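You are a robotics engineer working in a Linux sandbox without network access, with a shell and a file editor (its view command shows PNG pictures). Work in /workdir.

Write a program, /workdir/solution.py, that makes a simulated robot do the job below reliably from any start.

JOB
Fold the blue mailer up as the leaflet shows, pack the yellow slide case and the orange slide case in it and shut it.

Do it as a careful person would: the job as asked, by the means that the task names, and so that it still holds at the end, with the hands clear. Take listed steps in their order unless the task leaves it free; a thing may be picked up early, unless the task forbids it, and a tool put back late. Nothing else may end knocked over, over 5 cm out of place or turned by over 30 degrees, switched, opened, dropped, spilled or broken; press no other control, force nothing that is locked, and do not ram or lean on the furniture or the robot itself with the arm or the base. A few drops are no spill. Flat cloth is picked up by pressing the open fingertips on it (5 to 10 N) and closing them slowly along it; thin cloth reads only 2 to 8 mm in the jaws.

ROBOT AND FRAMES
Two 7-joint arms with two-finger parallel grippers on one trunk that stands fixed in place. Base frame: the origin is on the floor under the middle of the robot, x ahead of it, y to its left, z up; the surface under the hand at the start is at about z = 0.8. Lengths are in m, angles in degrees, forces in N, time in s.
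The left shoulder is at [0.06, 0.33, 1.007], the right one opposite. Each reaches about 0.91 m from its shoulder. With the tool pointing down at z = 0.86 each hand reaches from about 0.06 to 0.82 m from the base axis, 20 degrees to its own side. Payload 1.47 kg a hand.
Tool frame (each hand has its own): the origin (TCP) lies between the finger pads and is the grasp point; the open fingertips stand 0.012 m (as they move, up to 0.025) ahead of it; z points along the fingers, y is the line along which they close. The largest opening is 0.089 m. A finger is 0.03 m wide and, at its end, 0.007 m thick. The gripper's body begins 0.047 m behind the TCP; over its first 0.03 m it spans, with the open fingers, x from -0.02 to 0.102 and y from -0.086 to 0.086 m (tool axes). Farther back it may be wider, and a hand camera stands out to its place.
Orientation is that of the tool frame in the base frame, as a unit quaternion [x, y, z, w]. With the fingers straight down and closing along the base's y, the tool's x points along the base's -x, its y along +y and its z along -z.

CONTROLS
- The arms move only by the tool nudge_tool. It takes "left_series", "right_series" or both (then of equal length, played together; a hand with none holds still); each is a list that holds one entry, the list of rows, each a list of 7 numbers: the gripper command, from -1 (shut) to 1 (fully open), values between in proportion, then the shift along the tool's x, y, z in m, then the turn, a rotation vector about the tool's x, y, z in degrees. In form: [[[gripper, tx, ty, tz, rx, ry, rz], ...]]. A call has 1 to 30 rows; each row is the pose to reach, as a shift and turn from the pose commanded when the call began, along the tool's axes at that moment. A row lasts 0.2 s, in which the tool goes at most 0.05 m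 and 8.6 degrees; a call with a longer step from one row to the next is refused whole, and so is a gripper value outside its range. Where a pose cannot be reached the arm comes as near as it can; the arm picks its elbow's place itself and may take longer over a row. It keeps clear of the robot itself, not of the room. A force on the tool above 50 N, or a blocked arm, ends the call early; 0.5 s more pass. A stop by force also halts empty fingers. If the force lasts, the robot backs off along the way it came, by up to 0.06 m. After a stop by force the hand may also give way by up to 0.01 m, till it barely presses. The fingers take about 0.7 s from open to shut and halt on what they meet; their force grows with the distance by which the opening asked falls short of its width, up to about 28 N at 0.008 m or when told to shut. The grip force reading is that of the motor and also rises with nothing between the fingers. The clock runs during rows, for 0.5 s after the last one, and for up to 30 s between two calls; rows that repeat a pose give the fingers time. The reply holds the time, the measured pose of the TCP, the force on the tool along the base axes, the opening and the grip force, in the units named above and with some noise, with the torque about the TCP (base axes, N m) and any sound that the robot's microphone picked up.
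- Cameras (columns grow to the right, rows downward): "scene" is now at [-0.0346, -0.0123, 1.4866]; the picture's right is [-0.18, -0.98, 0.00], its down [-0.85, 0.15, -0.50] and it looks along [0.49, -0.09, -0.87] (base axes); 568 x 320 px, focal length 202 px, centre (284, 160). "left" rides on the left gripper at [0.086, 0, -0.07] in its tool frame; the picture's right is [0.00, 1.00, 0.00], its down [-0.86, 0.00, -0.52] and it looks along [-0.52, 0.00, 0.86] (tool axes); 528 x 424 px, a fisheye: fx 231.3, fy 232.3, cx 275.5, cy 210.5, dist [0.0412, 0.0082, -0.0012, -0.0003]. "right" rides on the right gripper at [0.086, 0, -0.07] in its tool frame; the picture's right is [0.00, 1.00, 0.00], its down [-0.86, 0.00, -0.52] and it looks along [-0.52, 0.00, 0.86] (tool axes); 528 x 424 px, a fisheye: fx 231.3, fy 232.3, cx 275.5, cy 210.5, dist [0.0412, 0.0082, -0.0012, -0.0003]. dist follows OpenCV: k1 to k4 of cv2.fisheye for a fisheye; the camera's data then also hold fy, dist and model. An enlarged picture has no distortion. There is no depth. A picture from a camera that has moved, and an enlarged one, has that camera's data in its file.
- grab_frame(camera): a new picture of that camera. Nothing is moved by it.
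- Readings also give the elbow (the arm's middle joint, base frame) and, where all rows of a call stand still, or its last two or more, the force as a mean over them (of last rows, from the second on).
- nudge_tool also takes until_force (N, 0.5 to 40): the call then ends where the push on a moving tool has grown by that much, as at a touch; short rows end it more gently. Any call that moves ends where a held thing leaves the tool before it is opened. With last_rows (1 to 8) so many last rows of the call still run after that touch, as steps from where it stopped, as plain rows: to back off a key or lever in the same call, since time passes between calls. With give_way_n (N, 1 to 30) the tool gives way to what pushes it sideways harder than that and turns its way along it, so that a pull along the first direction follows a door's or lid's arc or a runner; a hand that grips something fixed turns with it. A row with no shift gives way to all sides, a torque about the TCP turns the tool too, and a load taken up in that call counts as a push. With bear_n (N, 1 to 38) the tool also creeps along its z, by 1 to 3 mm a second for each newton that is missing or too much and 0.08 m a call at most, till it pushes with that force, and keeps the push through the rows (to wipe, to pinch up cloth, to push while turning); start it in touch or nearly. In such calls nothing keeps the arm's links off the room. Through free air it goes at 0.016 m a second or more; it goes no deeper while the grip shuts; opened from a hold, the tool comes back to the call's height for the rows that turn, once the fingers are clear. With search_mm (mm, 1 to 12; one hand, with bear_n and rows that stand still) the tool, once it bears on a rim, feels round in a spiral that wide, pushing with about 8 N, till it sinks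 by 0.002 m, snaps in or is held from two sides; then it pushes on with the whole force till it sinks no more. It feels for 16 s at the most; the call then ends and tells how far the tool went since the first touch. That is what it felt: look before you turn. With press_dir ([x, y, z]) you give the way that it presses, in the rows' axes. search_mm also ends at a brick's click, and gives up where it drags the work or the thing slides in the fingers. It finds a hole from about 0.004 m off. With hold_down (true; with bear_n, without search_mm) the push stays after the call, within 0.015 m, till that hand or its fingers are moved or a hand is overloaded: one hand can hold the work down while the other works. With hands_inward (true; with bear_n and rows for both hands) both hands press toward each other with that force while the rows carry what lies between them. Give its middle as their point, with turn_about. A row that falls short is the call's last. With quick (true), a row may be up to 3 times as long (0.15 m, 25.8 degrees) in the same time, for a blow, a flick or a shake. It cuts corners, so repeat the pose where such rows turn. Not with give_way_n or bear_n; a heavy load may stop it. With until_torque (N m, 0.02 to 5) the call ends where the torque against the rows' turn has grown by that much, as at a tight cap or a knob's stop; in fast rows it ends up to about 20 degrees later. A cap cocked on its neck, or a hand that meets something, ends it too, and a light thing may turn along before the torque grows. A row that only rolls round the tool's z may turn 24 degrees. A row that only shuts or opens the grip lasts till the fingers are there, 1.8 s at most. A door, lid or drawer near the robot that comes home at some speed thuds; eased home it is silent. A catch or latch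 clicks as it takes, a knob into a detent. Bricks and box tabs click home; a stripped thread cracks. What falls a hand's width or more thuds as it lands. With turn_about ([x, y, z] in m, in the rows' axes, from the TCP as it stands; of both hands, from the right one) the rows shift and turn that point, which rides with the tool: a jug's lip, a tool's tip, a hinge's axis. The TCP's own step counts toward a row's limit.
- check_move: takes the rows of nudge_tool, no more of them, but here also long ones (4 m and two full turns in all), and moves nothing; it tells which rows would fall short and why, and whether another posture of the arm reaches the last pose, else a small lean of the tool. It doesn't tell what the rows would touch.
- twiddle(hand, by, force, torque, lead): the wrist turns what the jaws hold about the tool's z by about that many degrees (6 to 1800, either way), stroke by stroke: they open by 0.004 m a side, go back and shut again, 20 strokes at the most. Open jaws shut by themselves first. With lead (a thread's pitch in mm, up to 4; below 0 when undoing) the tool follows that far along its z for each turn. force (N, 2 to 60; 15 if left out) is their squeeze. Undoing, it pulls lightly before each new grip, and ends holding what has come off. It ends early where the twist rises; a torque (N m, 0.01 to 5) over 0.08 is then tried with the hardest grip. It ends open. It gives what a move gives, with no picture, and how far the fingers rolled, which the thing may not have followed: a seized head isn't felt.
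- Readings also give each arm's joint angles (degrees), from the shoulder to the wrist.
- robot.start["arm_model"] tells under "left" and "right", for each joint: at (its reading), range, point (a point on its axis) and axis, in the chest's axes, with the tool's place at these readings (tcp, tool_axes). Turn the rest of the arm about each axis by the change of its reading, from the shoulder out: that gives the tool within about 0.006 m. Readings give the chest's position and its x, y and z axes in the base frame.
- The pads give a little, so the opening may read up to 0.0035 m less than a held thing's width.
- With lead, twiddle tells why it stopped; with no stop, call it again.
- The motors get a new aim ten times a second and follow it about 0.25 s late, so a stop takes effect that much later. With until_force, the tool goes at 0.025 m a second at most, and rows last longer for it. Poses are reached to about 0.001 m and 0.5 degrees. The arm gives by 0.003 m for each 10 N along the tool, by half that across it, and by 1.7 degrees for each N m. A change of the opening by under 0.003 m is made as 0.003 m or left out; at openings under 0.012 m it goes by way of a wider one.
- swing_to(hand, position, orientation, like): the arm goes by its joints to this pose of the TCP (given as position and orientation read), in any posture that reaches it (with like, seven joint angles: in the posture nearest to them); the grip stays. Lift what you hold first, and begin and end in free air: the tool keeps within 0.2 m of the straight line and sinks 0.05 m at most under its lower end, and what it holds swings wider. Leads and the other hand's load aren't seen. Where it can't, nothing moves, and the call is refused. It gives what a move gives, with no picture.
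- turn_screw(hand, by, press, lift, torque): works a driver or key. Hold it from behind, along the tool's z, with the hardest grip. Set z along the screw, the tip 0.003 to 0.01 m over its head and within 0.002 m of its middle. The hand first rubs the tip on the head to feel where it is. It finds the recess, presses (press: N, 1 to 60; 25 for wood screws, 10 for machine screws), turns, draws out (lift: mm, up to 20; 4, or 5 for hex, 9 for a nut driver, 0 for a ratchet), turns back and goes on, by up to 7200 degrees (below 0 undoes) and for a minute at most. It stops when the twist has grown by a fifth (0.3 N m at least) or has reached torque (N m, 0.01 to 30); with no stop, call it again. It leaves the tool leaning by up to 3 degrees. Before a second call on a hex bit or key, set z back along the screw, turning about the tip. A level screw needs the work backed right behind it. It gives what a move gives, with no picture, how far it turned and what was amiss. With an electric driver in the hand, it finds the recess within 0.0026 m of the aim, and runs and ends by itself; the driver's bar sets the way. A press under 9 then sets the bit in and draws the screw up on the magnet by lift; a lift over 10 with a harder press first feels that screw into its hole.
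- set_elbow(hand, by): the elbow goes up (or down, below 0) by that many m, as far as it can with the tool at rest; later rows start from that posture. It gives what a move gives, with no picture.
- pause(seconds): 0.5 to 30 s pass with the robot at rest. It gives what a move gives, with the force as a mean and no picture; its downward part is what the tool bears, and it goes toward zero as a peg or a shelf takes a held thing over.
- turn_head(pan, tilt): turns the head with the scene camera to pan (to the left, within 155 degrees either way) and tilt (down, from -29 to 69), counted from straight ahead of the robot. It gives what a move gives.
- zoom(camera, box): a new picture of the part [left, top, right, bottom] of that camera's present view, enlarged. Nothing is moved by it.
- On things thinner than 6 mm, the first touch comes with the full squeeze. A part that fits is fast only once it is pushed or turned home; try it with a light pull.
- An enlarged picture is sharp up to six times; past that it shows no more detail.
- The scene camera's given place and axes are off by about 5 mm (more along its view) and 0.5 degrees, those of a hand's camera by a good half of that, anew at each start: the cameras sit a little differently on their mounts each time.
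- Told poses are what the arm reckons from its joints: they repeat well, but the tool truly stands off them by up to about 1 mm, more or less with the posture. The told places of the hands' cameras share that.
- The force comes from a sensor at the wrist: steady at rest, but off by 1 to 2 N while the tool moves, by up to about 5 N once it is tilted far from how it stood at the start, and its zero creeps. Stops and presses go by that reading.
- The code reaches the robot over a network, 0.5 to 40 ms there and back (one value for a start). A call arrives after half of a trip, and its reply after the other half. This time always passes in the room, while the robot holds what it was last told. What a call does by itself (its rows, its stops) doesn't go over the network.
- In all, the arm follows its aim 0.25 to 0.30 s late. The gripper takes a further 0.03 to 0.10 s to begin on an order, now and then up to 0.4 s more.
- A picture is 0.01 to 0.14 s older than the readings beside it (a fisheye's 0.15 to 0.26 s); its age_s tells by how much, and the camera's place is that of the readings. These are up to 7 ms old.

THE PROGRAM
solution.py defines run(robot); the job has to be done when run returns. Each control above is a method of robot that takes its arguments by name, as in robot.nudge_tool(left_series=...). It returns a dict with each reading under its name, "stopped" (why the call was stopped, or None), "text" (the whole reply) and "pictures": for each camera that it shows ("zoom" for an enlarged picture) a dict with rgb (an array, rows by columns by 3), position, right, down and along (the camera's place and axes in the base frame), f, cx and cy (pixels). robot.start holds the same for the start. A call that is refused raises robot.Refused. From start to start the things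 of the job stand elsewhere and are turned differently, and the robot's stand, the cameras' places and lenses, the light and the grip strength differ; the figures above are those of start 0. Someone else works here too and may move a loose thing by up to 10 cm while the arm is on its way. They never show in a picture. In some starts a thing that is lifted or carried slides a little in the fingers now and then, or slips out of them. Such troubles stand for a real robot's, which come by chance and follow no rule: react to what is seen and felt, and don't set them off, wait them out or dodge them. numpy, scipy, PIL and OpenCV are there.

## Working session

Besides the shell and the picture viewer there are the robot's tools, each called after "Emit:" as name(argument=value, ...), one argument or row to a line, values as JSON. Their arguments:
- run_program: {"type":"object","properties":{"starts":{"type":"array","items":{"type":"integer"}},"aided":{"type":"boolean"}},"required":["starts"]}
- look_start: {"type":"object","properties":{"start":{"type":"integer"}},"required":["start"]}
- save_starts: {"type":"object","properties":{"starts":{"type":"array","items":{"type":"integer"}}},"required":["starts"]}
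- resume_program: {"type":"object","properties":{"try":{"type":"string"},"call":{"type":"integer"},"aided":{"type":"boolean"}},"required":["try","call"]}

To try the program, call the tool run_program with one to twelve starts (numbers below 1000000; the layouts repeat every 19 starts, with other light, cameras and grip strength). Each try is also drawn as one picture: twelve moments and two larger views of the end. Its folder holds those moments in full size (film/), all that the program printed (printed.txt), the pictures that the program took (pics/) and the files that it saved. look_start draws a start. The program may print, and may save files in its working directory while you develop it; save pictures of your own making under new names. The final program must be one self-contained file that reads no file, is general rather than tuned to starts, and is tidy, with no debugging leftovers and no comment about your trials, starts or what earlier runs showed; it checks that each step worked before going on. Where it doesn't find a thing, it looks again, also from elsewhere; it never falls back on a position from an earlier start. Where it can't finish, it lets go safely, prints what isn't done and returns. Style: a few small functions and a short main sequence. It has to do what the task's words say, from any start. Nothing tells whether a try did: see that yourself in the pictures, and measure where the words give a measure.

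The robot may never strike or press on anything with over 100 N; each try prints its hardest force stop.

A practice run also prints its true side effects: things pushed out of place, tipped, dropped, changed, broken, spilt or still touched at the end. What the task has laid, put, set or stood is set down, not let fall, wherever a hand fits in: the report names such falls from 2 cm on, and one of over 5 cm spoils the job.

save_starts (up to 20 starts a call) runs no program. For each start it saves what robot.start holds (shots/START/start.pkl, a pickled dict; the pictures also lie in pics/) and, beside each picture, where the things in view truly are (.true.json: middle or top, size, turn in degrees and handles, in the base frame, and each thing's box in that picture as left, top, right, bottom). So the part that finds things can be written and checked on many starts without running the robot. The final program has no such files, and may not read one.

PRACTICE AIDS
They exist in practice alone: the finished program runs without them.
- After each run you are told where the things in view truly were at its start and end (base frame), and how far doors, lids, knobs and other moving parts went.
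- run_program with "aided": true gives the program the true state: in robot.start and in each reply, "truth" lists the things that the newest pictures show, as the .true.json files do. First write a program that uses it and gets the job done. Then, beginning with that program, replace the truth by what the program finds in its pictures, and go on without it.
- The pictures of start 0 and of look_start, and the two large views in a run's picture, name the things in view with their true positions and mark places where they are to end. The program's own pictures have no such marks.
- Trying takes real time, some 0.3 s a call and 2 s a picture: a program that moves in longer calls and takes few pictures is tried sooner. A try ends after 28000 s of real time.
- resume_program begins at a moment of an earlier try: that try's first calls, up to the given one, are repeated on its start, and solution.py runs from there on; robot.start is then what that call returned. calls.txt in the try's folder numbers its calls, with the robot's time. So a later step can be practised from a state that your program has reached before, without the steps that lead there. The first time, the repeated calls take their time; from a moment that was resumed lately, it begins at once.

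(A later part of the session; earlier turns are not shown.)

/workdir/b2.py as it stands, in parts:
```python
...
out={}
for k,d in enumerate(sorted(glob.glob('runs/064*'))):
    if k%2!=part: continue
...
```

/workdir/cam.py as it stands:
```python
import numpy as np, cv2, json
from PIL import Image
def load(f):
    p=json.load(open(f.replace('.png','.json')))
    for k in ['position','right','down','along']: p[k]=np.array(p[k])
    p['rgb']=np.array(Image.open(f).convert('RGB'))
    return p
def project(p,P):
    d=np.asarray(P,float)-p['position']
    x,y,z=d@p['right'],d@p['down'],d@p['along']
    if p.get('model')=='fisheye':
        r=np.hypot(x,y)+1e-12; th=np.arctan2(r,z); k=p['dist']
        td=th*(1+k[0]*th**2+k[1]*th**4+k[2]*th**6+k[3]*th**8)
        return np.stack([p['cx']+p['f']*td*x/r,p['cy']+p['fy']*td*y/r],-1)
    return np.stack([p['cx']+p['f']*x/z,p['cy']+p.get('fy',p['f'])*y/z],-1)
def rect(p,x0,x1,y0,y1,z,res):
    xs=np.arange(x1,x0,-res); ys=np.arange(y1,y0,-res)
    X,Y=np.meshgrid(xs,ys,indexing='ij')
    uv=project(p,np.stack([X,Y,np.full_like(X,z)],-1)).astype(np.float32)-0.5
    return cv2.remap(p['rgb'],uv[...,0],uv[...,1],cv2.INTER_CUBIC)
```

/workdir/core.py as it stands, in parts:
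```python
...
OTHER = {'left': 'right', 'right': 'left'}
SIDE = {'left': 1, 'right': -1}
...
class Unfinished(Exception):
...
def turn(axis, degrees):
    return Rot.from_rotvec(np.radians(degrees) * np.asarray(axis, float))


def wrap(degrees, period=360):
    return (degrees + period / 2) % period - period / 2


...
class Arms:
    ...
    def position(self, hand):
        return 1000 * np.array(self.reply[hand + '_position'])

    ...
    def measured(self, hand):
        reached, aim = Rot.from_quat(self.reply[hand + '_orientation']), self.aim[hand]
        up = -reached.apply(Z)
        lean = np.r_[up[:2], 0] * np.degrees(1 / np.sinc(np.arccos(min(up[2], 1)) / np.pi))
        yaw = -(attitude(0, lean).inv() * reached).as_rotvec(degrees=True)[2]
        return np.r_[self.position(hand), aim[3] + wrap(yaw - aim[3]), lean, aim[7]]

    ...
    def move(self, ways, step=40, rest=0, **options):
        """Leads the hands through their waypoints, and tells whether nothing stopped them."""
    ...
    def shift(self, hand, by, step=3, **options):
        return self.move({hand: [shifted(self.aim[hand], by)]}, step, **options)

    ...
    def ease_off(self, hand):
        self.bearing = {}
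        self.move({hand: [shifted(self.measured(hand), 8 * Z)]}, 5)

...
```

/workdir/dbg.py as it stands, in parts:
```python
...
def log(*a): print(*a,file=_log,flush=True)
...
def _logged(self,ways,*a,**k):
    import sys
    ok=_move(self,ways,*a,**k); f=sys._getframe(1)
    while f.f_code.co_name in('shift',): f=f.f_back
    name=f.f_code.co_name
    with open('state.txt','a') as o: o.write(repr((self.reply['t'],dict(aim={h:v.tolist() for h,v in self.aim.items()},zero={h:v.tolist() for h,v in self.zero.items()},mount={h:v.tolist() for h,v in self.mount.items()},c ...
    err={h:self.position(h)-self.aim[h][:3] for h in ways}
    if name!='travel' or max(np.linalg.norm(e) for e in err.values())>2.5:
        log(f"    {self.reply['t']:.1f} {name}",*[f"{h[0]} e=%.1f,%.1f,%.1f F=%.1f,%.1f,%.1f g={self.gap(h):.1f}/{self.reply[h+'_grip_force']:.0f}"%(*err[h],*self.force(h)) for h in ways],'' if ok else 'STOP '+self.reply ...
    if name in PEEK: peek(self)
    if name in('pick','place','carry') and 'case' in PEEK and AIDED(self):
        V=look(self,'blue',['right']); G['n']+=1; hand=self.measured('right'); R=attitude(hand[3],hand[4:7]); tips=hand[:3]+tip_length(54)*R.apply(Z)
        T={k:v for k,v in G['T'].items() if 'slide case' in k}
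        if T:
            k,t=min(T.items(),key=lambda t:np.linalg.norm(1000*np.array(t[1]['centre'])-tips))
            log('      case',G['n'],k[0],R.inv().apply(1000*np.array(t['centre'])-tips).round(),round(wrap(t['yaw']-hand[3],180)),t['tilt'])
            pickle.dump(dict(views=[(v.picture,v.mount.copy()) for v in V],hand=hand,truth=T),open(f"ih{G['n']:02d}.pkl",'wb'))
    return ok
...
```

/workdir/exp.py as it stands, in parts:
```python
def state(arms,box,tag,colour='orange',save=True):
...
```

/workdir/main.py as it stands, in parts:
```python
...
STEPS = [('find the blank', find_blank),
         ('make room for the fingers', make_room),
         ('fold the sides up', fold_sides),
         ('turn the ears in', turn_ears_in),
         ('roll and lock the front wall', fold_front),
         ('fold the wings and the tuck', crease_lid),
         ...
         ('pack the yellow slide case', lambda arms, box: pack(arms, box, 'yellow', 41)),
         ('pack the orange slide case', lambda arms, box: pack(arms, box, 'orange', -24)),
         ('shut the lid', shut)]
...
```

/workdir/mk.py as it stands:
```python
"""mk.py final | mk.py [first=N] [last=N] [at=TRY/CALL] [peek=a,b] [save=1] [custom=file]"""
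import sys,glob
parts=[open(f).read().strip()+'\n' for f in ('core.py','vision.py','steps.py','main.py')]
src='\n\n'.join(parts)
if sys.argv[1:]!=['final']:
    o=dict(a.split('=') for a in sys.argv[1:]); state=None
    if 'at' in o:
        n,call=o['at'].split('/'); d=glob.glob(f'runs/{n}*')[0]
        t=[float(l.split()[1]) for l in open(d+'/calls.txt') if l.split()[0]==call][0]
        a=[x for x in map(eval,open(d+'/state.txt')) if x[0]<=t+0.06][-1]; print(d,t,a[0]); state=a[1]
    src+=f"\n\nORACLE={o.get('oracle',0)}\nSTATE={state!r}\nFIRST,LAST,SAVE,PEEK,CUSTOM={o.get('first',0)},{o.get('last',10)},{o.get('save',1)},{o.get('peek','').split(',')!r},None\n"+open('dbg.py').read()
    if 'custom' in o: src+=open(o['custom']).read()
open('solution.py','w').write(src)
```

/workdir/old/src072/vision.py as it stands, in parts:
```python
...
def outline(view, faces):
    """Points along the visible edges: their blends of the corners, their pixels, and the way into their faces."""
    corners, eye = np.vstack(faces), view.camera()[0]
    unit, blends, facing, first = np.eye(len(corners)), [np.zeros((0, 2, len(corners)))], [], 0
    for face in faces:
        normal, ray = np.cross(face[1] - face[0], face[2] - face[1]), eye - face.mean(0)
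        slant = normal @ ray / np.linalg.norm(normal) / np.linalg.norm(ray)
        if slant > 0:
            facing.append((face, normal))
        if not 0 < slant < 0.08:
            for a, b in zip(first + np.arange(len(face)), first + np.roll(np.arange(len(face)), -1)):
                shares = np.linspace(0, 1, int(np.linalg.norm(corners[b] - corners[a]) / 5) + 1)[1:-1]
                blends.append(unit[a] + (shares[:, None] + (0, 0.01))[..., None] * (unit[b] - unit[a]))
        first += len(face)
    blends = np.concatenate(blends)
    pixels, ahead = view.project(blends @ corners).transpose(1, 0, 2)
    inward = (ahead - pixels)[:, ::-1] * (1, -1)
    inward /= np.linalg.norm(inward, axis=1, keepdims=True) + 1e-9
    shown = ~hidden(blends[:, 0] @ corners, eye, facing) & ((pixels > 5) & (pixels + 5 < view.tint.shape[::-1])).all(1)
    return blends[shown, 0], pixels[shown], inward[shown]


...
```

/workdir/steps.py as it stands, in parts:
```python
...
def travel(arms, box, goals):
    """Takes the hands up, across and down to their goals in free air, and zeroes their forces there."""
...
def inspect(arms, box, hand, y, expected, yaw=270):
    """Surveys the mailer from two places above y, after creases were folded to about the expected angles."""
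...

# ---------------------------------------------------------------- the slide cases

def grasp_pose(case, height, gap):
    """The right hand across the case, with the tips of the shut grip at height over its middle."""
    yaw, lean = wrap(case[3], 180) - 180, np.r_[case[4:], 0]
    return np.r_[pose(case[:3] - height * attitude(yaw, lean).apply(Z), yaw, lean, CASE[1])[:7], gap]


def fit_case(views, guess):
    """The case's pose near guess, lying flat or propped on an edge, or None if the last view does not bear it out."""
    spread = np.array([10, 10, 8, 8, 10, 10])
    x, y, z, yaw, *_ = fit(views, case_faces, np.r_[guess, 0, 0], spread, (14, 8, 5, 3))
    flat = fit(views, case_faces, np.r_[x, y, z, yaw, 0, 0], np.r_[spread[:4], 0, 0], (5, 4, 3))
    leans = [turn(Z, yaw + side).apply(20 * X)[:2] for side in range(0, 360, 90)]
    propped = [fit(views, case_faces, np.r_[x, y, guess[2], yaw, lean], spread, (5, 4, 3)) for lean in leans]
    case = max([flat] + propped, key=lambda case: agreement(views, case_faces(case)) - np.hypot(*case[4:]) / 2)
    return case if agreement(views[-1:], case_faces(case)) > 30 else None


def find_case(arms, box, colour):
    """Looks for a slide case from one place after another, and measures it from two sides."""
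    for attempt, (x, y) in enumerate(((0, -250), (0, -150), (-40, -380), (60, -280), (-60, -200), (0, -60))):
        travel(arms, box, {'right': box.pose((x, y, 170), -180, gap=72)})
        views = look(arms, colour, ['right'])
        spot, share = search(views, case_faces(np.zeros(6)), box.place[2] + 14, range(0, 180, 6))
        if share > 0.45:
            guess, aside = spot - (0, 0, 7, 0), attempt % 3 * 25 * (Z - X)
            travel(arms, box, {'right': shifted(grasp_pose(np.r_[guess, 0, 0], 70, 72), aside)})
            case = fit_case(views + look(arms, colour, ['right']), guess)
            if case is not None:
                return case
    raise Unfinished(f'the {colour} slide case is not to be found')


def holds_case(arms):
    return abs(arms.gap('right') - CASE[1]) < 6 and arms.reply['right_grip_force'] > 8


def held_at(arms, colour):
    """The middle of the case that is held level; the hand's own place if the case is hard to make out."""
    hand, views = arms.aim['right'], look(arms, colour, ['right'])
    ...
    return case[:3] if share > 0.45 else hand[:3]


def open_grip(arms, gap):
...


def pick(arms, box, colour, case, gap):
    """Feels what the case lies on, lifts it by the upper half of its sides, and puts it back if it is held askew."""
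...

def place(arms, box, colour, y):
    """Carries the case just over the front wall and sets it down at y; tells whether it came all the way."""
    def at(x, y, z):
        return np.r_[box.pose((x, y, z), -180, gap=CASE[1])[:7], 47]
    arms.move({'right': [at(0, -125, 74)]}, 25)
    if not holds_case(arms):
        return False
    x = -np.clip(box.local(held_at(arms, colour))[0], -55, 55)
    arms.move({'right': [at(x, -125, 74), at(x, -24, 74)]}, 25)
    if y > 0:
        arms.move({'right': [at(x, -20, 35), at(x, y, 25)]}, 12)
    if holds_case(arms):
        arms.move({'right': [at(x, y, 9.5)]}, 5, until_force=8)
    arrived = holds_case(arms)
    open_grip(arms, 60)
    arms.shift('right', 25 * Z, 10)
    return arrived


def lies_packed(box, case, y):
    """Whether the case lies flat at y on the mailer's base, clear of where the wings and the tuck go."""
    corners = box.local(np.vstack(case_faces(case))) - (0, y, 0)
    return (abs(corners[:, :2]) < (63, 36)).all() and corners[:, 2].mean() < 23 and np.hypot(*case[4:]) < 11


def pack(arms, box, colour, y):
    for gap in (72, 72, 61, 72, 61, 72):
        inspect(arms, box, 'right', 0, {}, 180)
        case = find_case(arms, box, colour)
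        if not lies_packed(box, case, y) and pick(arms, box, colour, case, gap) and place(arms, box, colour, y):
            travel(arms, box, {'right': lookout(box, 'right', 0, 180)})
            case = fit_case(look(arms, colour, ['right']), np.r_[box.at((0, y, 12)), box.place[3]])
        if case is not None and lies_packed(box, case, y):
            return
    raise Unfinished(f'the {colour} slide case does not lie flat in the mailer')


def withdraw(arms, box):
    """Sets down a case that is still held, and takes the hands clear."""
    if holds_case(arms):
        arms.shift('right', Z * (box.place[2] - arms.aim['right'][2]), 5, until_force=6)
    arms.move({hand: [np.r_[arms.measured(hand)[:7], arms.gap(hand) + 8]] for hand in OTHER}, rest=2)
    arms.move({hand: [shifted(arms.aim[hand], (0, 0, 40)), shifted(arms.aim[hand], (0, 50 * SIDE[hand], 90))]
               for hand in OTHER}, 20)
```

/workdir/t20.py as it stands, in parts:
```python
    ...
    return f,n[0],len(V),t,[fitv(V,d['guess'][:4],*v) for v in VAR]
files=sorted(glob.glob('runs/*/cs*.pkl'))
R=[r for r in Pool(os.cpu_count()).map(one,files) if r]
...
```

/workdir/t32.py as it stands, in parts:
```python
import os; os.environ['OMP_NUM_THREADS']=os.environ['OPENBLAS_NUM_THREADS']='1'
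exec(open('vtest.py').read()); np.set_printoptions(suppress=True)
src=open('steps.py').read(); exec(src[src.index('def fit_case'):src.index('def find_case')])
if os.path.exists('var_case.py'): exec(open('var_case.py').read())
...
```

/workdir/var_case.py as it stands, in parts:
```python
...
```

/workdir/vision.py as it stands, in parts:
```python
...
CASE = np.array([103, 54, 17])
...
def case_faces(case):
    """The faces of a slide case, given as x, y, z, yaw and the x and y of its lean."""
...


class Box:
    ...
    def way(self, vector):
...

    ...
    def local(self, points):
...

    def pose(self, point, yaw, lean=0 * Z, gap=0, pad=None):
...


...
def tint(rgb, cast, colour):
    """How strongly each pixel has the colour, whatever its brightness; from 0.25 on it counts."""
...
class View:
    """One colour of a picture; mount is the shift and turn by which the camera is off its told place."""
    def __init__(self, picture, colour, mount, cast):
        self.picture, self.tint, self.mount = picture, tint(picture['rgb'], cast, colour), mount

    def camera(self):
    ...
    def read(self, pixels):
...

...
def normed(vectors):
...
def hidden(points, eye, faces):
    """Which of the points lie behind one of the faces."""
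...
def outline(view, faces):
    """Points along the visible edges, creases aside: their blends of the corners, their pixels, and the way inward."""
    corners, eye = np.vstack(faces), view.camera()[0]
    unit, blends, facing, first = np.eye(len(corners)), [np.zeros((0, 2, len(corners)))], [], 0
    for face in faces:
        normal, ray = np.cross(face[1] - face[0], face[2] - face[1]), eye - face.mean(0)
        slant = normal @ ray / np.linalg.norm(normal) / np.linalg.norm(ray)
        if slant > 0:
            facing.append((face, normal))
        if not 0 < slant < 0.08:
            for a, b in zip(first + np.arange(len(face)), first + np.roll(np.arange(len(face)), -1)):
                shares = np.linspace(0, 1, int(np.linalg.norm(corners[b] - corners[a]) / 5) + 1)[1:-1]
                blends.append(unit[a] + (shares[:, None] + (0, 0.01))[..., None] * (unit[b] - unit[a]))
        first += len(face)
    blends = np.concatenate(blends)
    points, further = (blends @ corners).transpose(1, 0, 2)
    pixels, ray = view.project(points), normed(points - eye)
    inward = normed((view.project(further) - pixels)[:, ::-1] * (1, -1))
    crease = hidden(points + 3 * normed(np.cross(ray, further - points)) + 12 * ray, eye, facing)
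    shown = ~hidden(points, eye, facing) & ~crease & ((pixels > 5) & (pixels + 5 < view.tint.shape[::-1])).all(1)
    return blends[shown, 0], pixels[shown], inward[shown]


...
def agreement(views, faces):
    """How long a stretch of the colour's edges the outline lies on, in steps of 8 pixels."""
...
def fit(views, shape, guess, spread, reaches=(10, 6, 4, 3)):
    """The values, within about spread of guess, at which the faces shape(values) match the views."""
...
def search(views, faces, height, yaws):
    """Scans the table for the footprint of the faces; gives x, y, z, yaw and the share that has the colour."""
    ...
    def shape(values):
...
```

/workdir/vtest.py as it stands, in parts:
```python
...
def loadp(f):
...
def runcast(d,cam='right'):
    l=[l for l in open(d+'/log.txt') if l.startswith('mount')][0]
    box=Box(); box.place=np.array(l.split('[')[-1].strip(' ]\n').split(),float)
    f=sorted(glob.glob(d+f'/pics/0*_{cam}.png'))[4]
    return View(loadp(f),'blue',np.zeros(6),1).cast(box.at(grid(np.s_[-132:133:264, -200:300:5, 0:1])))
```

View /workdir/m1.png

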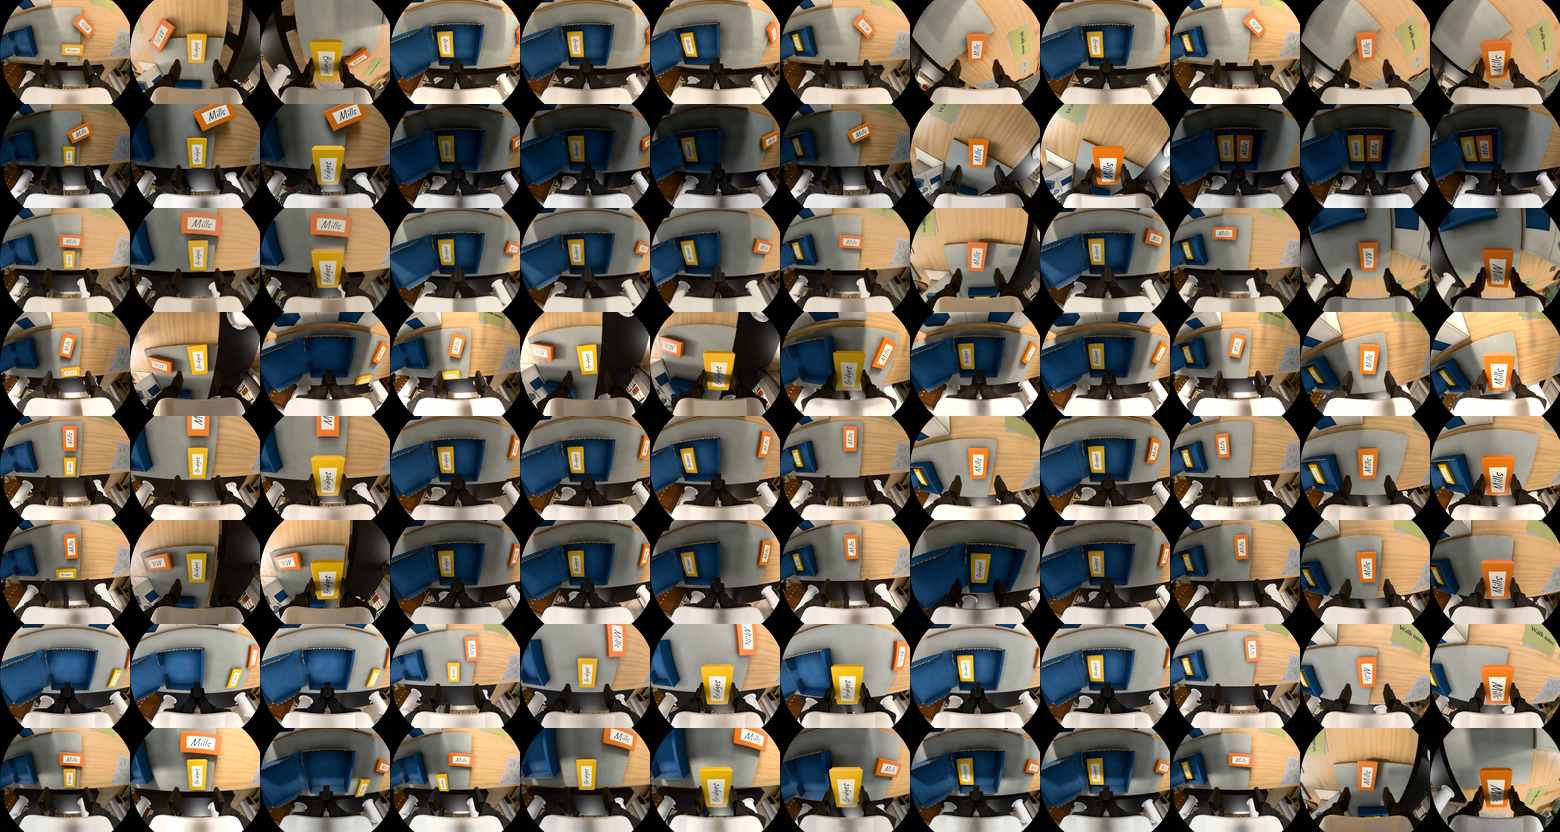

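```bash
cd /workdir; python - <<'E'
s=open('steps.py').read()
a,b=s.index('def fit_case'),s.index('def find_case')
s=s[:a]+'''def fit_case(views, guess):
    """The case's pose near guess, flat, propped or leaning, or None if the last view does not bear it out."""
    spread = np.array([10, 10, 8, 8, 10, 10])
    x, y, z, yaw, *_ = fit(views, case_faces, np.r_[guess, 0, 0], spread, (14, 8, 5, 3))
    cases = [fit(views, case_faces, np.r_[x, y, z, yaw, 0, 0], np.r_[spread[:4], 0, 0], (5, 4, 3))]
    for side, tilt in ((0, 20), (90, 20), (180, 20), (270, 20), (90, 48), (270, 48)):
        lean, height = turn(Z, yaw + side).apply(tilt * X)[:2], guess[2] + 0.6 * (tilt - 20)
        cases.append(fit(views, case_faces, np.r_[x, y, height, yaw, lean], spread, (tilt / 4, 4, 3)))
    case = max(cases, key=lambda case: agreement(views, case_faces(case)) - min(10, np.hypot(*case[4:]) / 2))
    return case if agreement(views[-1:], case_faces(case)) > 30 else None


'''+s[b:]
a,b=s.index('def place('),s.index('def withdraw')
s=s[:a]+'''def place(arms, box, colour, y):
    """Carries the case just over the front wall and sets it down at y, or on the board if it catches on a wall."""
    def at(x, y, z):
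        return np.r_[box.pose((x, y, z), -180, gap=CASE[1])[:7], 47]
    arms.move({'right': [at(0, CLEAR_OF_WALL, 74)]}, 25)
    if not holds_case(arms):
        return
    x = -np.clip(box.local(held_at(arms, colour))[0], -55, 55)
    arms.move({'right': [at(x, CLEAR_OF_WALL, 74), at(x, -24, 74)]}, 25)
    if holds_case(arms):
        arms.move({'right': [at(x, -20, 35), at(x, y, 25)] * (y > 0) + [at(x, y, 9.5)]}, 5, until_force=8)
    if holds_case(arms) and arms.position('right')[2] > at(x, y, 38)[2]:
        arms.move({'right': [at(x, -24, 74), at(x, CLEAR_OF_WALL, 74)]}, 25)
        arms.move({'right': [at(x, CLEAR_OF_WALL, 5)]}, 5, until_force=8)
    open_grip(arms, 60)
    arms.shift('right', 25 * Z, 10)


def slide(arms, box, case, by):
    """Presses the fingertips on the case and draws it along; one that leans comes down flat."""
    travel(arms, box, {'right': pose(np.r_[case[:2], box.place[2] + 80], box.place[3] - 270, 0 * Z, 28)})
    arms.shift('right', -87 * Z, until_force=3)
    arms.shift('right', box.way(by), bear_n=6)
    arms.ease_off('right')


def lies_packed(box, case, y):
    """Whether the case lies flat at y on the mailer's base, clear of where the wings and the tuck go."""
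    corners = box.local(np.vstack(case_faces(case))) - (0, y, 0)
    return (abs(corners[:, :2]) < (63, 36)).all() and corners[:, 2].mean() < 23 and np.hypot(*case[4:]) < 11


def pack(arms, box, colour, y):
    """Picks and places the case till it is seen to lie at y; where the fingers have no room, it is slid instead."""
    missed = np.inf
    for gap in (72, 72, 72) + (61, 72) * 3:
        inspect(arms, box, 'right', 0, {}, 180)
        case = find_case(arms, box, colour)
        if lies_packed(box, case, y):
            return
        spot, leaning = box.local(case[:3]) * (1, 1, 0), np.hypot(*case[4:]) > 30
        off, stuck, missed = abs(spot).max(), np.linalg.norm(spot - missed) < 8, np.inf
        if off < 72 and (leaning or np.linalg.norm(spot - y * Y) > 6):
            slide(arms, box, case, y * Y - spot)
        elif off >= 72 and (leaning or stuck or off < 145):
            slide(arms, box, case, min(-15, CLEAR_OF_WALL - spot[1]) * Y)
        elif pick(arms, box, colour, case, gap):
            place(arms, box, colour, y)
        else:
            missed = spot
    raise Unfinished(f'the {colour} slide case does not lie flat in the mailer')


'''+s[b:]
s=s.replace('''def grasp_pose(case''','''CLEAR_OF_WALL = -160  # From this y on, a finger fits between a case and the front wall.


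def grasp_pose(case''')
open('steps.py','w').write(s)
E
grep -n "slide cases" -A6 steps.py | head -12
cat > t33.py <<'E'
import os; os.environ['OMP_NUM_THREADS']=os.environ['OPENBLAS_NUM_THREADS']='1'
exec(open('vtest.py').read()); np.set_printoptions(suppress=True)
import re
src=open('steps.py').read(); exec(src[src.index('def fit_case'):src.index('def find_case')])
for d in sorted(glob.glob('runs/064*')):
    cast=runcast(d); L=open(d+'/log.txt').read()
    for f in sorted(glob.glob(d+'/cs*.pkl')):
        S=pickle.load(open(f,'rb'))
        if len(S['views'])<2: continue
        n=int(f[-6:-4]); i=L.index(f'   cs{n} '); col='orange' if 'pack the orange' in L[:i] else 'yellow'
        V=[View(p,col,m,cast) for p,m in S['views']]; t=S['truth'][col+' slide case']; c=fit_case(V,S['guess'])
        old=L[i:].split('\n')[0]
        print(f[10:-4],col[0],None if c is None else (np.r_[c[:3]-1000*np.array(t['centre']),wrap(c[3]-t['yaw'],180),np.hypot(*c[4:])].round(1),[agreement([v],case_faces(c)) for v in V]),t['tilt'],'| old',old[old.find('] [')+1:old.find(' tilt')])
E
python t33.py
```

```text
402:# ---------------------------------------------------------------- the slide cases
403-
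404-CLEAR_OF_WALL = -160  # From this y on, a finger fits between a case and the front wall.
405-
406-
407-def grasp_pose(case, height, gap):
408-    """The right hand across the case, with the tips of the shut grip at height over its middle."""
tart76/cs23 y (array([ 0.5,  0.7, -0.1, -0.1,  0. ]), [28, 57]) 0 | old  [32, 57] err [ 0.7  0.7 -0.3] -0.1
tart76/cs26 o (array([2.1, 0.4, 0.3, 0. , 0. ]), [37, 42]) 16 | old  [36, 41] err [1.9 0.3 0.4] 0.0
tart76/cs28 o (array([ 2.3,  0.9,  2.8, -0.4,  1.1]), [19, 46]) 0 | old    cs28 Non
tart76/cs29 o (array([ 2.5,  0.9,  8.7,  0.2, 17.7]), [33, 44]) 0 | old  [32, 44] err [2.1 0.6 3.1] -0.4
tart77/cs24 y (array([-0.8,  0. , -0.1, -0. ,  1.7]), [30, 48]) 0 | old  [39, 51] err [-0.6 -0.5  0.7] 0.1
tart77/cs27 o (array([-0.7,  0.8,  1.4, -0. ,  1.6]), [36, 47]) 0 | old  [36, 47] err [-0.7  0.8  1.4] -0.0
tart78/cs21 y (array([-0.9,  0.5, -0.4,  0.1,  0. ]), [33, 45]) 0 | old  [42, 53] err [-0.7  0.6 -0.9] 0.0
tart78/cs24 o (array([-0.1,  0.4,  3.3,  0.7, 10.7]), [43, 44]) 12 | old  [44, 43] err [-0.2  0.5  3.2] 0.7
tart81/cs23 y (array([-0.9,  0.1, -0.9, -0.3,  0. ]), [26, 53]) 0 | old  [30, 54] err [-0.7  0.   0.3] -0.3
tart81/cs26 o (array([-0.2, -0.8,  2.6, -0.2,  3.9]), [42, 50]) 0 | old  [40, 49] err [-0.2 -1.   1.5] -0.3
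tart83/cs24 y (array([-0.7, -0.3,  0.9,  0. ,  0. ]), [29, 46]) 0 | old  [38, 52] err [-0.7  0.1  0.7] 0.0
tart83/cs27 o (array([-0.7, -0.3,  1.4, -0.5,  0. ]), [38, 48]) 0 | old  [39, 48] err [-0.7 -0.3  1.4] -0.5
tart85/cs21 y (array([ 0.2,  0.8,  0.9, -0.6,  3.8]), [31, 46]) 0 | old  [40, 48] err [0.3 0.6 1.6] -0.7
tart85/cs24 o (array([ 0.4, -0.3, -0.5,  0.1,  0. ]), [38, 41]) 17 | old  [38, 41] err [ 0.4 -0.3 -0.5] 0.1
tart87/cs23 y (array([-0.4, -1.6, -0. , -0. ,  0. ]), [28, 54]) 0 | old  [32, 54] err [-0.2 -1.6 -0.2] 0.0
tart87/cs26 o (array([ 0.4, -2.6,  2.6,  0.4,  0. ]), [36, 48]) 0 | old  [36, 48] err [ 0.4 -2.6  2.7] 0.4
tart89/cs22 y (array([-1.4,  1.4, -4.3,  0. ,  0. ]), [30, 56]) 0 | old  [30, 56] err [-1.2  1.3 -4.2] 0.0
tart89/cs25 o (array([0.7, 1.1, 0.4, 0.3, 0. ]), [37, 47]) 0 | old  [37, 47] err [0.7 1.1 0.4] 0.3
tart90/cs24 y (array([-1.8, -1.2, -1.7, -0.3,  3. ]), [29, 56]) 0 | old  [39, 53] err [-1.3 -1.1  0.7] -0.0
tart90/cs27 o (array([-1.5, -0.5,  1.7, -0.1,  0. ]), [40, 46]) 0 | old  [39, 47] err [-1.4 -0.5  2. ] -0.1
tart90/cs30 o (array([-1.6,  0.9, -1.9,  0.4,  0. ]), [18, 45]) 0 | old    cs30 Non
tart90/cs31 o (array([-4.3,  1.9, -6.4,  0. , 10. ]), [21, 38]) 0 | old  [29, 38] err [-1.8  1.3 -3.8] 0.2
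tart91/cs23 y (array([ 2.2, -0.1,  3.1,  0.6,  0. ]), [33, 48]) 0 | old  [34, 57] err [ 2.7 -0.   3.6] 0.6
tart91/cs26 o (array([ 0.8,  0.5,  2.3, -0. ,  0. ]), [37, 59]) 0 | old  [36, 59] err [0.6 0.5 1.9] -0.1
tart93/cs23 y (array([ 1.5, -0.3, -0.4, -0.1,  2.7]), [26, 56]) 0 | old  [30, 55] err [ 1.5 -0.3 -0.2] -0.1
tart93/cs26 o (array([ 2. , -0.9,  0.5,  0.5,  1.6]), [36, 48]) 0 | old  [36, 48] err [ 2.  -0.9  0.5] 0.5
tart94/cs21 y (array([-0.2, -0.5, -6.2,  0. ,  0. ]), [28, 43]) 22 | old  [37, 52] err [0.7 0.5 2.2] 0.8
tart94/cs24 o (array([ 0.8, -0.2,  3.4, -0.4,  0. ]), [42, 48]) 0 | old  [43, 48] err [ 0.8 -0.2  3.6] -0.4
```

```bash
cd /workdir; python - <<'E'
s=open('vision.py').read()
s=s.replace('''        self.picture, self.tint, self.mount = picture, tint(picture['rgb'], cast, colour), mount
''','''        self.picture, self.colour, self.mount, self.tint = picture, colour, mount, tint(picture['rgb'], cast, colour)
''')
s=s.replace('''"""Points along the visible edges, creases aside: their blends of the corners, their pixels, and the way inward."""''','''"""Points along the visible edges: their blends of the corners, their pixels, and the way into their faces."""''')
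s=s.replace('''    crease = hidden(points + 3 * normed(np.cross(ray, further - points)) + 12 * ray, eye, facing)
    shown = ~hidden(points, eye, facing) & ~crease & ((pixels > 5) & (pixels + 5 < view.tint.shape[::-1])).all(1)
''','''    shown = ~hidden(points, eye, facing) & ((pixels > 5) & (pixels + 5 < view.tint.shape[::-1])).all(1)
    if view.colour == 'blue':  # A crease, with more card just beyond it, makes no edge in the colour.
        shown &= ~hidden(points + 3 * normed(np.cross(ray, further - points)) + 12 * ray, eye, facing)
''')
open('vision.py','w').write(s)
s=open('steps.py').read()
s=s.replace('''def find_case(arms, box, colour):
    """Looks for a slide case from one place after another, and measures it from two sides."""
    for attempt, (x, y) in enumerate(((0, -250), (0, -150), (-40, -380), (60, -280), (-60, -200), (0, -60))):''','''def find_case(arms, box, colour, watch):
    """Looks for a slide case from above watch, then from other places, and measures it from two sides."""
    for attempt, (x, y) in enumerate(((0, watch), (0, -150), (-40, -380), (60, -280), (-60, -200), (0, -50))):''')
a,b=s.index('def lies_packed('),s.index('def withdraw')
s=s[:a]+'''def lies_packed(box, case, y):
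    """Whether the case lies at y on the mailer's base, clear of where the wings, the tuck and the lid go."""
    corners = box.local(np.vstack(case_faces(case))) - (0, y, 0)
    return (abs(corners) < (63, 36, 42)).all()


def pack(arms, box, colour, y):
    """Picks and places the case till it is seen to lie at y; where the fingers have no room, it is slid instead."""
    watch, missed = -250, np.inf
    for gap in (72, 72, 72) + (61, 72) * 3:
        inspect(arms, box, 'right', 0, {}, 180)
        case = find_case(arms, box, colour, watch)
        if lies_packed(box, case, y):
            return
        spot, leaning = box.local(case[:3]) * (1, 1, 0), np.hypot(*case[4:]) > 30
        off, stuck, missed = abs(spot).max(), np.linalg.norm(spot - missed) < 8, np.inf
        if off < 72 and (leaning or np.linalg.norm(spot - y * Y) > 4):
            slide(arms, box, case, y * Y - spot)
        elif off >= 72 and (leaning or stuck or off < 145):
            slide(arms, box, case, min(-15, CLEAR_OF_WALL - spot[1]) * Y)
        elif pick(arms, box, colour, case, 61 if off < 72 else gap):
            place(arms, box, colour, y)
        else:
            missed = spot
        watch = -80 if box.local(arms.position('right'))[1] > -72 else -250
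    raise Unfinished(f'the {colour} slide case does not lie flat in the mailer')


'''+s[b:]
open('steps.py','w').write(s)
E
python t33.py | cut -c1-150 | grep -E "76/|90/|94/"; rm var_case.py; python t32.py
python recon.py runs/072_start266 449,452 "{**LOCKED,'near back ear':85,'far back ear':85,'back wall':43,'lid':5,'near wing':100,'far wing':100,'tuck':45}"; cat runs/072_start266/state.txt | cut -c1-900; sed -n '/^def pick/,/^def place/p' steps.py | head -5
```

```text
tart76/cs23 y (array([ 0.7,  0.7, -0.3, -0.1,  0. ]), [32, 57]) 0 | old  [32, 57] err [ 0.7  0.7 -0.3] -0.1
tart76/cs26 o (array([1.9, 0.3, 0.4, 0. , 0. ]), [36, 41]) 16 | old  [36, 41] err [1.9 0.3 0.4] 0.0
tart76/cs28 o None 0 | old    cs28 Non
tart76/cs29 o (array([ 2.1,  0.6,  3.1, -0.4,  0. ]), [32, 44]) 0 | old  [32, 44] err [2.1 0.6 3.1] -0.4
tart90/cs24 y (array([-1.7, -1.2, -0.8, -0.4,  0. ]), [36, 56]) 0 | old  [39, 53] err [-1.3 -1.1  0.7] -0.0
tart90/cs27 o (array([-1.4, -0.5,  1.7, -0.1,  0. ]), [40, 46]) 0 | old  [39, 47] err [-1.4 -0.5  2. ] -0.1
tart90/cs30 o (array([-1.7,  0.9, -2. ,  0.4,  0. ]), [18, 45]) 0 | old    cs30 Non
tart90/cs31 o (array([-1.5,  0.9, -1.4,  0.1,  6.7]), [30, 36]) 0 | old  [29, 38] err [-1.8  1.3 -3.8] 0.2
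tart94/cs21 y (array([ 1. , -1.8,  2.5,  0.1, 34.4]), [41, 51]) 22 | old  [37, 52] err [0.7 0.5 2.2] 0.8
tart94/cs24 o (array([ 0.8, -0.2,  3.4, -0.4,  0. ]), [42, 48]) 0 | old  [43, 48] err [ 0.8 -0.2  3.6] -0.4
074_start78/st01.pkl 2 0.92 (array([ 2., -0.,  2.,  0.,  0.,  0.]), [33, 44]) tilt 0
074_start78/st01.pkl 3 0.93 (array([ 2., -0.,  3.,  0.,  0.,  0.]), [35, 44]) tilt 0
074_start78/st02.pkl 2 0.71 None tilt 50
074_start78/st02.pkl 3 0.87 (array([ -2.,   4., -12.,  -1.,   3., -26.]), [32, 40]) tilt 50
074_start78/st03.pkl 2 0.98 (array([-0.,  0., -1., -1.,  0.,  0.]), [35, 49]) tilt 180
074_start78/st03.pkl 3 0.93 (array([-0.,  0., -2., -1., -1., -0.]), [34, 50]) tilt 180
074_start78/st04.pkl 2 0.95 (array([ 1., -0.,  2.,  0.,  0.,  0.]), [35, 45]) tilt 0
074_start78/st04.pkl 3 0.95 (array([ 2., -0.,  3.,  0.,  0.,  0.]), [34, 42]) tilt 0
074_start78/st05.pkl 2 0.93 (array([-0.,  0., -1.,  0., -1.,  1.]), [37, 45]) tilt 180
074_start78/st05.pkl 3 0.92 (array([-1.,  0., -2.,  0., -0., -1.]), [34, 46]) tilt 180
074_start78/st06.pkl 2 0.96 (array([-1.,  0., -0., -0.,  0.,  0.]), [28, 47]) tilt 0
074_start78/st06.pkl 3 0.99 (array([-1., -0.,  0., -0.,  0.,  0.]), [31, 48]) tilt 0
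   placed 1 (array([-1.,  0.,  1.,  0.,  0.,  0.]), [41]) tilt 0
   placed 2 (array([-1.,  0.,  1.,  0.,  0.,  0.]), [46, 41]) tilt 0
266 one (array([355.,  20., 820.,  -0.,   0.,   0.]), [38]) 
266 two (array([363.,  25., 844.,  -1.,  -0.,  54.]), [51, 42]) 
266 one None 
266 two None 
['s/001_left.png', '/002_right.png', '/003_scene.png', 's/006_left.png', '/007_right.png', 's/011_left.png', '/012_right.png', 's/016_left.png', '/017_right.png']
[ 3.3043e+02  1.8080e+01  8.1450e+02  2.0000e-02 -1.5500e+00  4.3000e-01
 -2.2600e+00  1.8000e-01  2.0000e-01  1.5000e-01  7.0000e-02 -4.0000e-01
  4.4000e-01 -3.1000e-01  1.5000e-01  3.0000e-01] {'scene': array([1., 1., 1.]), 'left': array([0.97994269, 1.04011461, 0.97994269]), 'right': array([0.97802198, 1.04395604, 0.97802198])}
449 True [ 3.620e+02  6.670e+01  8.145e+02 -7.000e-01]
452 True [ 3.621e+02  6.720e+01  8.145e+02 -4.000e-01]
(0, {'mount': {'left': [-1.5458065290431446, 0.42869059356792893, -2.2598438453952516, 0.18258071800486403, 0.20171616584358093, 0.15168194252900483], 'right': [0.06635794466608755, -0.40112728882426985, 0.43680736467233783, -0.3077845115233899, 0.1458663932384623, 0.2995510104494541], 'scene': [0.0, 0.0, 0.0, 0.0, 0.0, 0.0]}, 'cast': {'scene': [1.0, 1.0, 1.0], 'left': [0.9799426934097422, 1.040114613180516, 0.9799426934097422], 'right': [0.978021978021978, 1.043956043956044, 0.978021978021978]}, 'place': [362.11909159211854, 67.18308615653615, 814.5, -0.4346391937679305], 'angles': {'front wall': 86.10367249605927, 'wall top': 81.89655928002247, 'inner wall': 96.99804270103513, 'back wall': 43.700878401351844, 'lid': 5.0, 'tuck': 45.0, 'near side': 93.20237148482809, 'near back ear': 84.90908680752628, 'near front ear': 89.5, 'near wing': 99.82083118705721, 'far side': 87.3422500685694,
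def pick(arms, box, colour, case, gap):
    """Feels what the case lies on, lifts it by the upper half of its sides, and puts it back if it is held askew."""
    arms.move({'right': [grasp_pose(case, 45, gap), grasp_pose(case, 16, gap)]}, 15)
    arms.move({'right': [grasp_pose(case, -25, gap)]}, 3, until_force=4)
    felt = arms.position('right')[2] - tip_length(gap) + CASE[2] / 2
```

```bash
cd /workdir; cat > t34.py <<'E'
import os; os.environ['OMP_NUM_THREADS']=os.environ['OPENBLAS_NUM_THREADS']='1'
exec(open('vtest.py').read()); np.set_printoptions(suppress=True)
data=[]
cast=runcast('runs/064_start78')
for f in sorted(glob.glob('runs/074_start78/st0[26].pkl')):
    S=pickle.load(open(f,'rb')); t=S['truth']['orange slide case']; V=[View(p,'orange',m,cast) for p,m in S['views']]
    for k in (1,2,3):
        spot,share=search(V[k:k+1],case_faces(np.zeros(6)),814.5+14,range(0,180,6))
        data.append((f[-8:-4]+str(k),[V[k],V[4]],spot-(0,0,7,0),1000*np.array(t['centre']),t['tilt']))
d='runs/072_start266'; S=eval(open(d+'/state.txt').read())[1]
V=[View(loadp(f'{d}/pics/{n}_right.png'),'orange',np.array(S['mount']['right']),np.array(S['cast']['right'])) for n in (474,477,480)]
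for a,b in ((2,0),(2,1),(0,2)):
    spot,share=search(V[a:a+1],case_faces(np.zeros(6)),814.5+14,range(0,180,6))
    data.append((f'266{a}{b}',[V[a],V[b]],spot-(0,0,7,0),np.array([362,25,844]),54))
for d,n,col in (('94',21,'yellow'),('76',28,'orange'),('76',29,'orange'),('76',26,'orange'),('85',24,'orange'),('89',22,'yellow'),('81',23,'yellow')):
    S=pickle.load(open(f'runs/064_start{d}/cs{n}.pkl','rb')); t=S['truth'][col+' slide case']
    data.append((f'{d}/{n}',[View(p,col,m,runcast('runs/064_start'+d)) for p,m in S['views']],S['guess'],1000*np.array(t['centre']),t['tilt']))
spread = np.array([10, 10, 8, 8, 10, 10])
for tag,views,guess,c,tilt in data:
    row=[]
    x, y, z, yaw, *_ = fit(views, case_faces, np.r_[guess, 0, 0], spread, (14, 8, 5, 3))
    flat=fit(views, case_faces, np.r_[x, y, z, yaw, 0, 0], np.r_[spread[:4], 0, 0], (5, 4, 3))
    row.append(f'flat {agreement(views,case_faces(flat))}')
    for name,blue,start,reaches in (('a',0,(x,y),(14,8,5,3)),('b',0,guess[:2],(20,12,6,3)),('c',1,(x,y),(12,4,3)),('d',1,guess[:2],(20,12,6,3))):
        best=[]
        for side in (90,270):
            col=views[0].colour
            for v in views: v.colour='blue' if blue else col
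            k=fit(views, case_faces, np.r_[start, guess[2]+20, yaw, turn(Z, yaw + side).apply(50 * X)[:2]], spread, reaches)
            for v in views: v.colour=col
            best.append((agreement(views,case_faces(k)),round(np.hypot(*k[4:])),round(np.linalg.norm(k[:3]-c))))
        row.append(f'{name} {max(best)}')
    print(tag,tilt,(guess[:3]-c).round(),*row)
E
python t34.py
```

```text
st021 50 [ -7.  -1. -20.] flat 57 a (89, 51, 2) b (89, 51, 2) c (89, 51, 2) d (89, 51, 1)
st022 50 [ -7.  19. -20.] flat 53 a (70, 32, 5) b (70, 32, 6) c (60, 47, 4) d (83, 52, 2)
st023 50 [ -3.   3. -20.] flat 56 a (71, 26, 12) b (83, 51, 1) c (86, 51, 1) d (87, 51, 1)
st061 0 [-4.  4. -6.] flat 93 a (82, 27, 7) b (91, 52, 15) c (88, 24, 6) d (85, 3, 1)
st062 0 [-4.  8. -6.] flat 75 a (67, 44, 20) b (71, 2, 0) c (72, 2, 0) d (64, 41, 20)
st063 0 [-4.  4. -6.] flat 79 a (76, 39, 17) b (75, 39, 17) c (80, 22, 7) d (80, 21, 8)
26620 54 [-10.   3. -22.] flat 29 a (94, 54, 1) b (90, 55, 1) c (93, 54, 1) d (93, 54, 2)
26621 54 [-10.   3. -22.] flat 41 a (91, 54, 1) b (85, 54, 0) c (92, 53, 2) d (91, 54, 3)
26602 54 [ -6.  -5. -22.] flat 57 a (94, 54, 1) b (94, 54, 1) c (94, 55, 1) d (92, 55, 2)
94/21 22 [3. 0. 3.] flat 74 a (96, 34, 3) b (96, 34, 3) c (90, 29, 2) d (86, 29, 2)
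76/28 0 [-1. 10. -6.] flat 55 a (50, 55, 9) b (73, 4, 5) c (63, 46, 21) d (67, 25, 14)
76/29 0 [-1.  6. -6.] flat 76 a (78, 40, 17) b (78, 40, 17) c (76, 11, 8) d (81, 18, 12)
76/26 16 [0. 1. 0.] flat 77 a (81, 34, 10) b (80, 34, 10) c (81, 22, 3) d (85, 16, 5)
85/24 17 [0. 2. 2.] flat 80 a (72, 25, 2) b (86, 18, 1) c (87, 18, 1) d (84, 12, 3)
89/22 0 [ 2.  2. -3.] flat 86 a (80, 38, 9) b (79, 2, 5) c (85, 5, 1) d (85, 3, 2)
81/23 0 [-3. -1. -3.] flat 80 a (86, 40, 14) b (88, 35, 5) c (85, 4, 1) d (84, 3, 1)
```

```bash
cd /workdir; python - <<'E'
s=open('steps.py').read()
a,b=s.index('def fit_case'),s.index('def find_case')
s=s[:a]+'''def fit_case(views, guess):
    """The case's pose near guess, flat, propped or steep, or None if the last view does not bear it out."""
    def fitted(start, reaches, tilt=10):
        return fit(views, case_faces, start, np.array([10, 10, 8, 8, tilt, tilt]), reaches)
    x, y, z, yaw, *_ = fitted(np.r_[guess, 0, 0], (14, 8, 5, 3))
    flat = fitted(np.r_[x, y, z, yaw, 0, 0], (5, 4, 3), 0)
    leans = [turn(Z, yaw + side).apply(X)[:2] for side in range(0, 360, 90)]
    propped = [fitted(np.r_[x, y, guess[2], yaw, 20 * lean], (5, 4, 3)) for lean in leans]
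    steep = [fitted(np.r_[guess[:3] + 20 * Z, yaw, 50 * lean], (20, 12, 6, 3)) for lean in leans[1::2]]
    case = max(flat, *propped, *steep, key=lambda case: agreement(views, case_faces(case)) - np.hypot(*case[4:]) / 2)
    return case if agreement(views[-1:], case_faces(case)) > 30 else None


'''+s[b:]
s=s.replace("np.hypot(*case[4:]) > 30","np.hypot(*case[4:]) > 40").replace("spot, leaning =","spot, steep =").replace("(leaning or","(steep or")
open('steps.py','w').write(s)
E
python t33.py | cut -c1-90 | awk '{print}' | grep -vE "0\. +\]\)|0\.\]\)"; python t32.py | grep -E "st02|266"
sed -i "s/if name in('pick','place','carry')/if name in('pick','place','carry','slide')/" dbg.py
python - <<'E'
S=eval(open('/workdir/runs/072_start266/state.txt').read())
print(S[1]['place'])
E
cat > exp.py <<'E'

def unwrap(arms,box):
    for h in OTHER:
        arms.aim[h][3]=180*SIDE[h]; arms.aim[h]=arms.measured(h)
    log(arms.aim)
CUSTOM=[('unwrap',unwrap)]+STEPS[8:]+[('withdraw',withdraw)]
E
python mk.py at=072_start266/426 custom=exp.py
```

```text
tart76/cs28 o (array([ 2.6,  0.8,  4. , -0.4,  4.5]), [27, 46]) 0 | old    cs28 Non
tart77/cs24 y (array([-0.6, -0.6,  0.6,  0.1,  5. ]), [39, 51]) 0 | old  [39, 51] err [-0.
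tart77/cs27 o (array([-0.7,  0.8,  1.4, -0. ,  1.6]), [36, 47]) 0 | old  [36, 47] err [-0.
tart78/cs24 o (array([-0.1,  0.7,  3.5,  0.8, 10.8]), [43, 45]) 12 | old  [44, 43] err [-0
tart81/cs23 y (array([-0.7,  0. ,  0.4, -0.3,  2.3]), [30, 54]) 0 | old  [30, 54] err [-0.
tart81/cs26 o (array([-0.4, -0.9,  1.9, -0.3,  1.7]), [41, 49]) 0 | old  [40, 49] err [-0.
tart85/cs21 y (array([ 0.4,  0.6,  1.8, -0.8,  6.3]), [41, 48]) 0 | old  [40, 48] err [0.3
tart90/cs31 o (array([-1.5,  0.9, -1.4,  0.1,  6.7]), [30, 36]) 0 | old  [29, 38] err [-1.
tart93/cs23 y (array([ 1.5, -0.3, -0.2, -0.1,  2.9]), [30, 55]) 0 | old  [30, 55] err [ 1.
tart93/cs26 o (array([ 2. , -0.9,  0.5,  0.5,  1.6]), [36, 48]) 0 | old  [36, 48] err [ 2.
tart94/cs21 y (array([ 1. , -1.9,  2.4,  0. , 34.4]), [42, 54]) 22 | old  [37, 52] err [0.
tart94/cs24 o (array([ 1.1, -0.3,  3.9, -0.4,  4.7]), [45, 48]) 0 | old  [43, 48] err [ 0.
074_start78/st02.pkl 2 0.71 (array([ -1.,   4.,  -4.,  -1.,   2., -32.]), [32, 38]) tilt 50
074_start78/st02.pkl 3 0.87 (array([ -2.,   4., -12.,  -1.,   3., -26.]), [32, 40]) tilt 50
266 one (array([355.,  20., 820.,  -0.,   0.,   0.]), [38]) 
266 two (array([363.,  25., 844.,  -0.,  -0.,  54.]), [51, 43]) 
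266 one None 
266 two None 
[362.11909159211854, 67.18308615653615, 814.5, -0.4346391937679305]
runs/072_start266 792.9 0
```

Emit:
resume_program(
  try="072_start266",
  call=426,
  aided=true,
)

```text
start 266: the program ran to its end; ended at 911 s after 65 calls; force stops 0; side effects: orange slide case was let fall 2 cm into its place; picture: runs/075_start266/film.png
truly, at the start (base frame, m): blue mailer middle [0.33, 0.018, 0.816], turned 0.0 degrees; yellow slide case middle [0.262, -0.24, 0.824], turned 0.0 degrees; blue mailer inside top [0.33, 0.02, 0.818], turned 0.0 degrees; orange slide case middle [0.396, -0.299, 0.823], turned 24.0 degrees; blue mailer right side middle [0.429, 0.018, 0.816], turned to -0.0 degrees (shut 90.0, open 0.0); blue mailer right back ear middle [0.429, 0.117, 0.816], turned to 0.0 degrees (shut 90.0, open 0.0); mailer leaflet middle [0.58, 0.045, 0.933], turned -90.0 degrees; blue mailer back wall middle [0.33, 0.118, 0.816], turned to -0.0 degrees (shut 90.0, open 0.0); packing board middle [0.33, 0.045, 0.807], turned -90.0 degrees; blue mailer right front ear middle [0.429, -0.083, 0.816], turned to -0.0 degrees (shut 90.0, open 0.0); blue mailer front wall middle [0.33, -0.081, 0.816], turned to -0.0 degrees (shut 90.0, open 0.0); blue mailer left side middle [0.231, 0.018, 0.816], turned to -0.0 degrees (shut 90.0, open 0.0); blue mailer right lid wing middle [0.419, 0.215, 0.816], turned to 0.0 degrees (shut 90.0, open 0.0); blue mailer wall top middle [0.33, -0.107, 0.816], turned to 0.0 degrees (shut 90.0, open 0.0); blue mailer lid middle [0.33, 0.212, 0.816], turned to 0.0 degrees (shut 90.0, open 0.0); blue mailer left back ear middle [0.231, 0.117, 0.816], turned to 0.0 degrees (shut 90.0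, open 0.0)
truly, at the end (base frame, m): blue mailer middle [0.365, 0.065, 0.816], turned -1.0 degrees; yellow slide case middle [0.362, 0.1, 0.827], turned -1.0 degrees; blue mailer inside top [0.365, 0.067, 0.818], turned -1.0 degrees; orange slide case middle [0.36, 0.045, 0.827], turned -1.0 degrees; blue mailer wall top middle [0.364, -0.008, 0.861], turned to 91.7 degrees (shut 90.0, open 0.0); blue mailer front wall middle [0.364, -0.012, 0.839], turned to 89.4 degrees (shut 90.0, open 0.0); blue mailer inner wall middle [0.364, -0.005, 0.839], turned to 87.4 degrees (shut 90.0, open 0.0); blue mailer lid flap middle [0.364, 0.0, 0.84], turned to 85.4 degrees (shut 90.0, open 0.0); blue mailer left front ear middle [0.316, -0.008, 0.839], turned to 89.6 degrees (shut 90.0, open 0.0); blue mailer right front ear middle [0.412, -0.009, 0.839], turned to 89.6 degrees (shut 90.0, open 0.0); blue mailer lid middle [0.365, 0.072, 0.86], turned to 94.1 degrees (shut 90.0, open 0.0); blue mailer back wall middle [0.366, 0.143, 0.839], turned to 87.4 degrees (shut 90.0, open 0.0); blue mailer left back ear middle [0.315, 0.139, 0.839], turned to 89.4 degrees (shut 90.0, open 0.0); blue mailer right back ear middle [0.417, 0.138, 0.839], turned to 89.4 degrees (shut 90.0, open 0.0); blue mailer left lid wing middle [0.297, 0.071, 0.843], turned to 101.7 degrees (shut 90.0, open 0.0); blue mailer right lid wing middle [0.434, 0.069, 0.843], turned to 101.5 degrees (shut 90.0, open 0.0)
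truly, parts that move: blue mailer right side turns from 90 (shut) to 0 (open) degrees: -0 at the start, -0 to 143.3 on the way, 89.4 at the end; blue mailer right back ear turns from 90 (shut) to 0 (open) degrees: 0 at the start, -20.5 to 148 on the way, 89.4 at the end; blue mailer back wall turns from 90 (shut) to 0 (open) degrees: -0 at the start, -0.1 to 90.6 on the way, 87.4 at the end; blue mailer right front ear turns from 90 (shut) to 0 (open) degrees: -0 at the start, -20.5 to 148 on the way, 89.6 at the end; blue mailer front wall turns from 90 (shut) to 0 (open) degrees: -0 at the start, -0 to 90.8 on the way, 89.4 at the end; blue mailer left side turns from 90 (shut) to 0 (open) degrees: -0 at the start, -0 to 144.5 on the way, 89.4 at the end; blue mailer right lid wing turns from 90 (shut) to 0 (open) degrees: 0 at the start, 0 to 172 on the way, 101.5 at the end; blue mailer wall top turns from 90 (shut) to 0 (open) degrees: 0 at the start, 0 to 98.5 on the way, 91.7 at the end
all done 911.0
```

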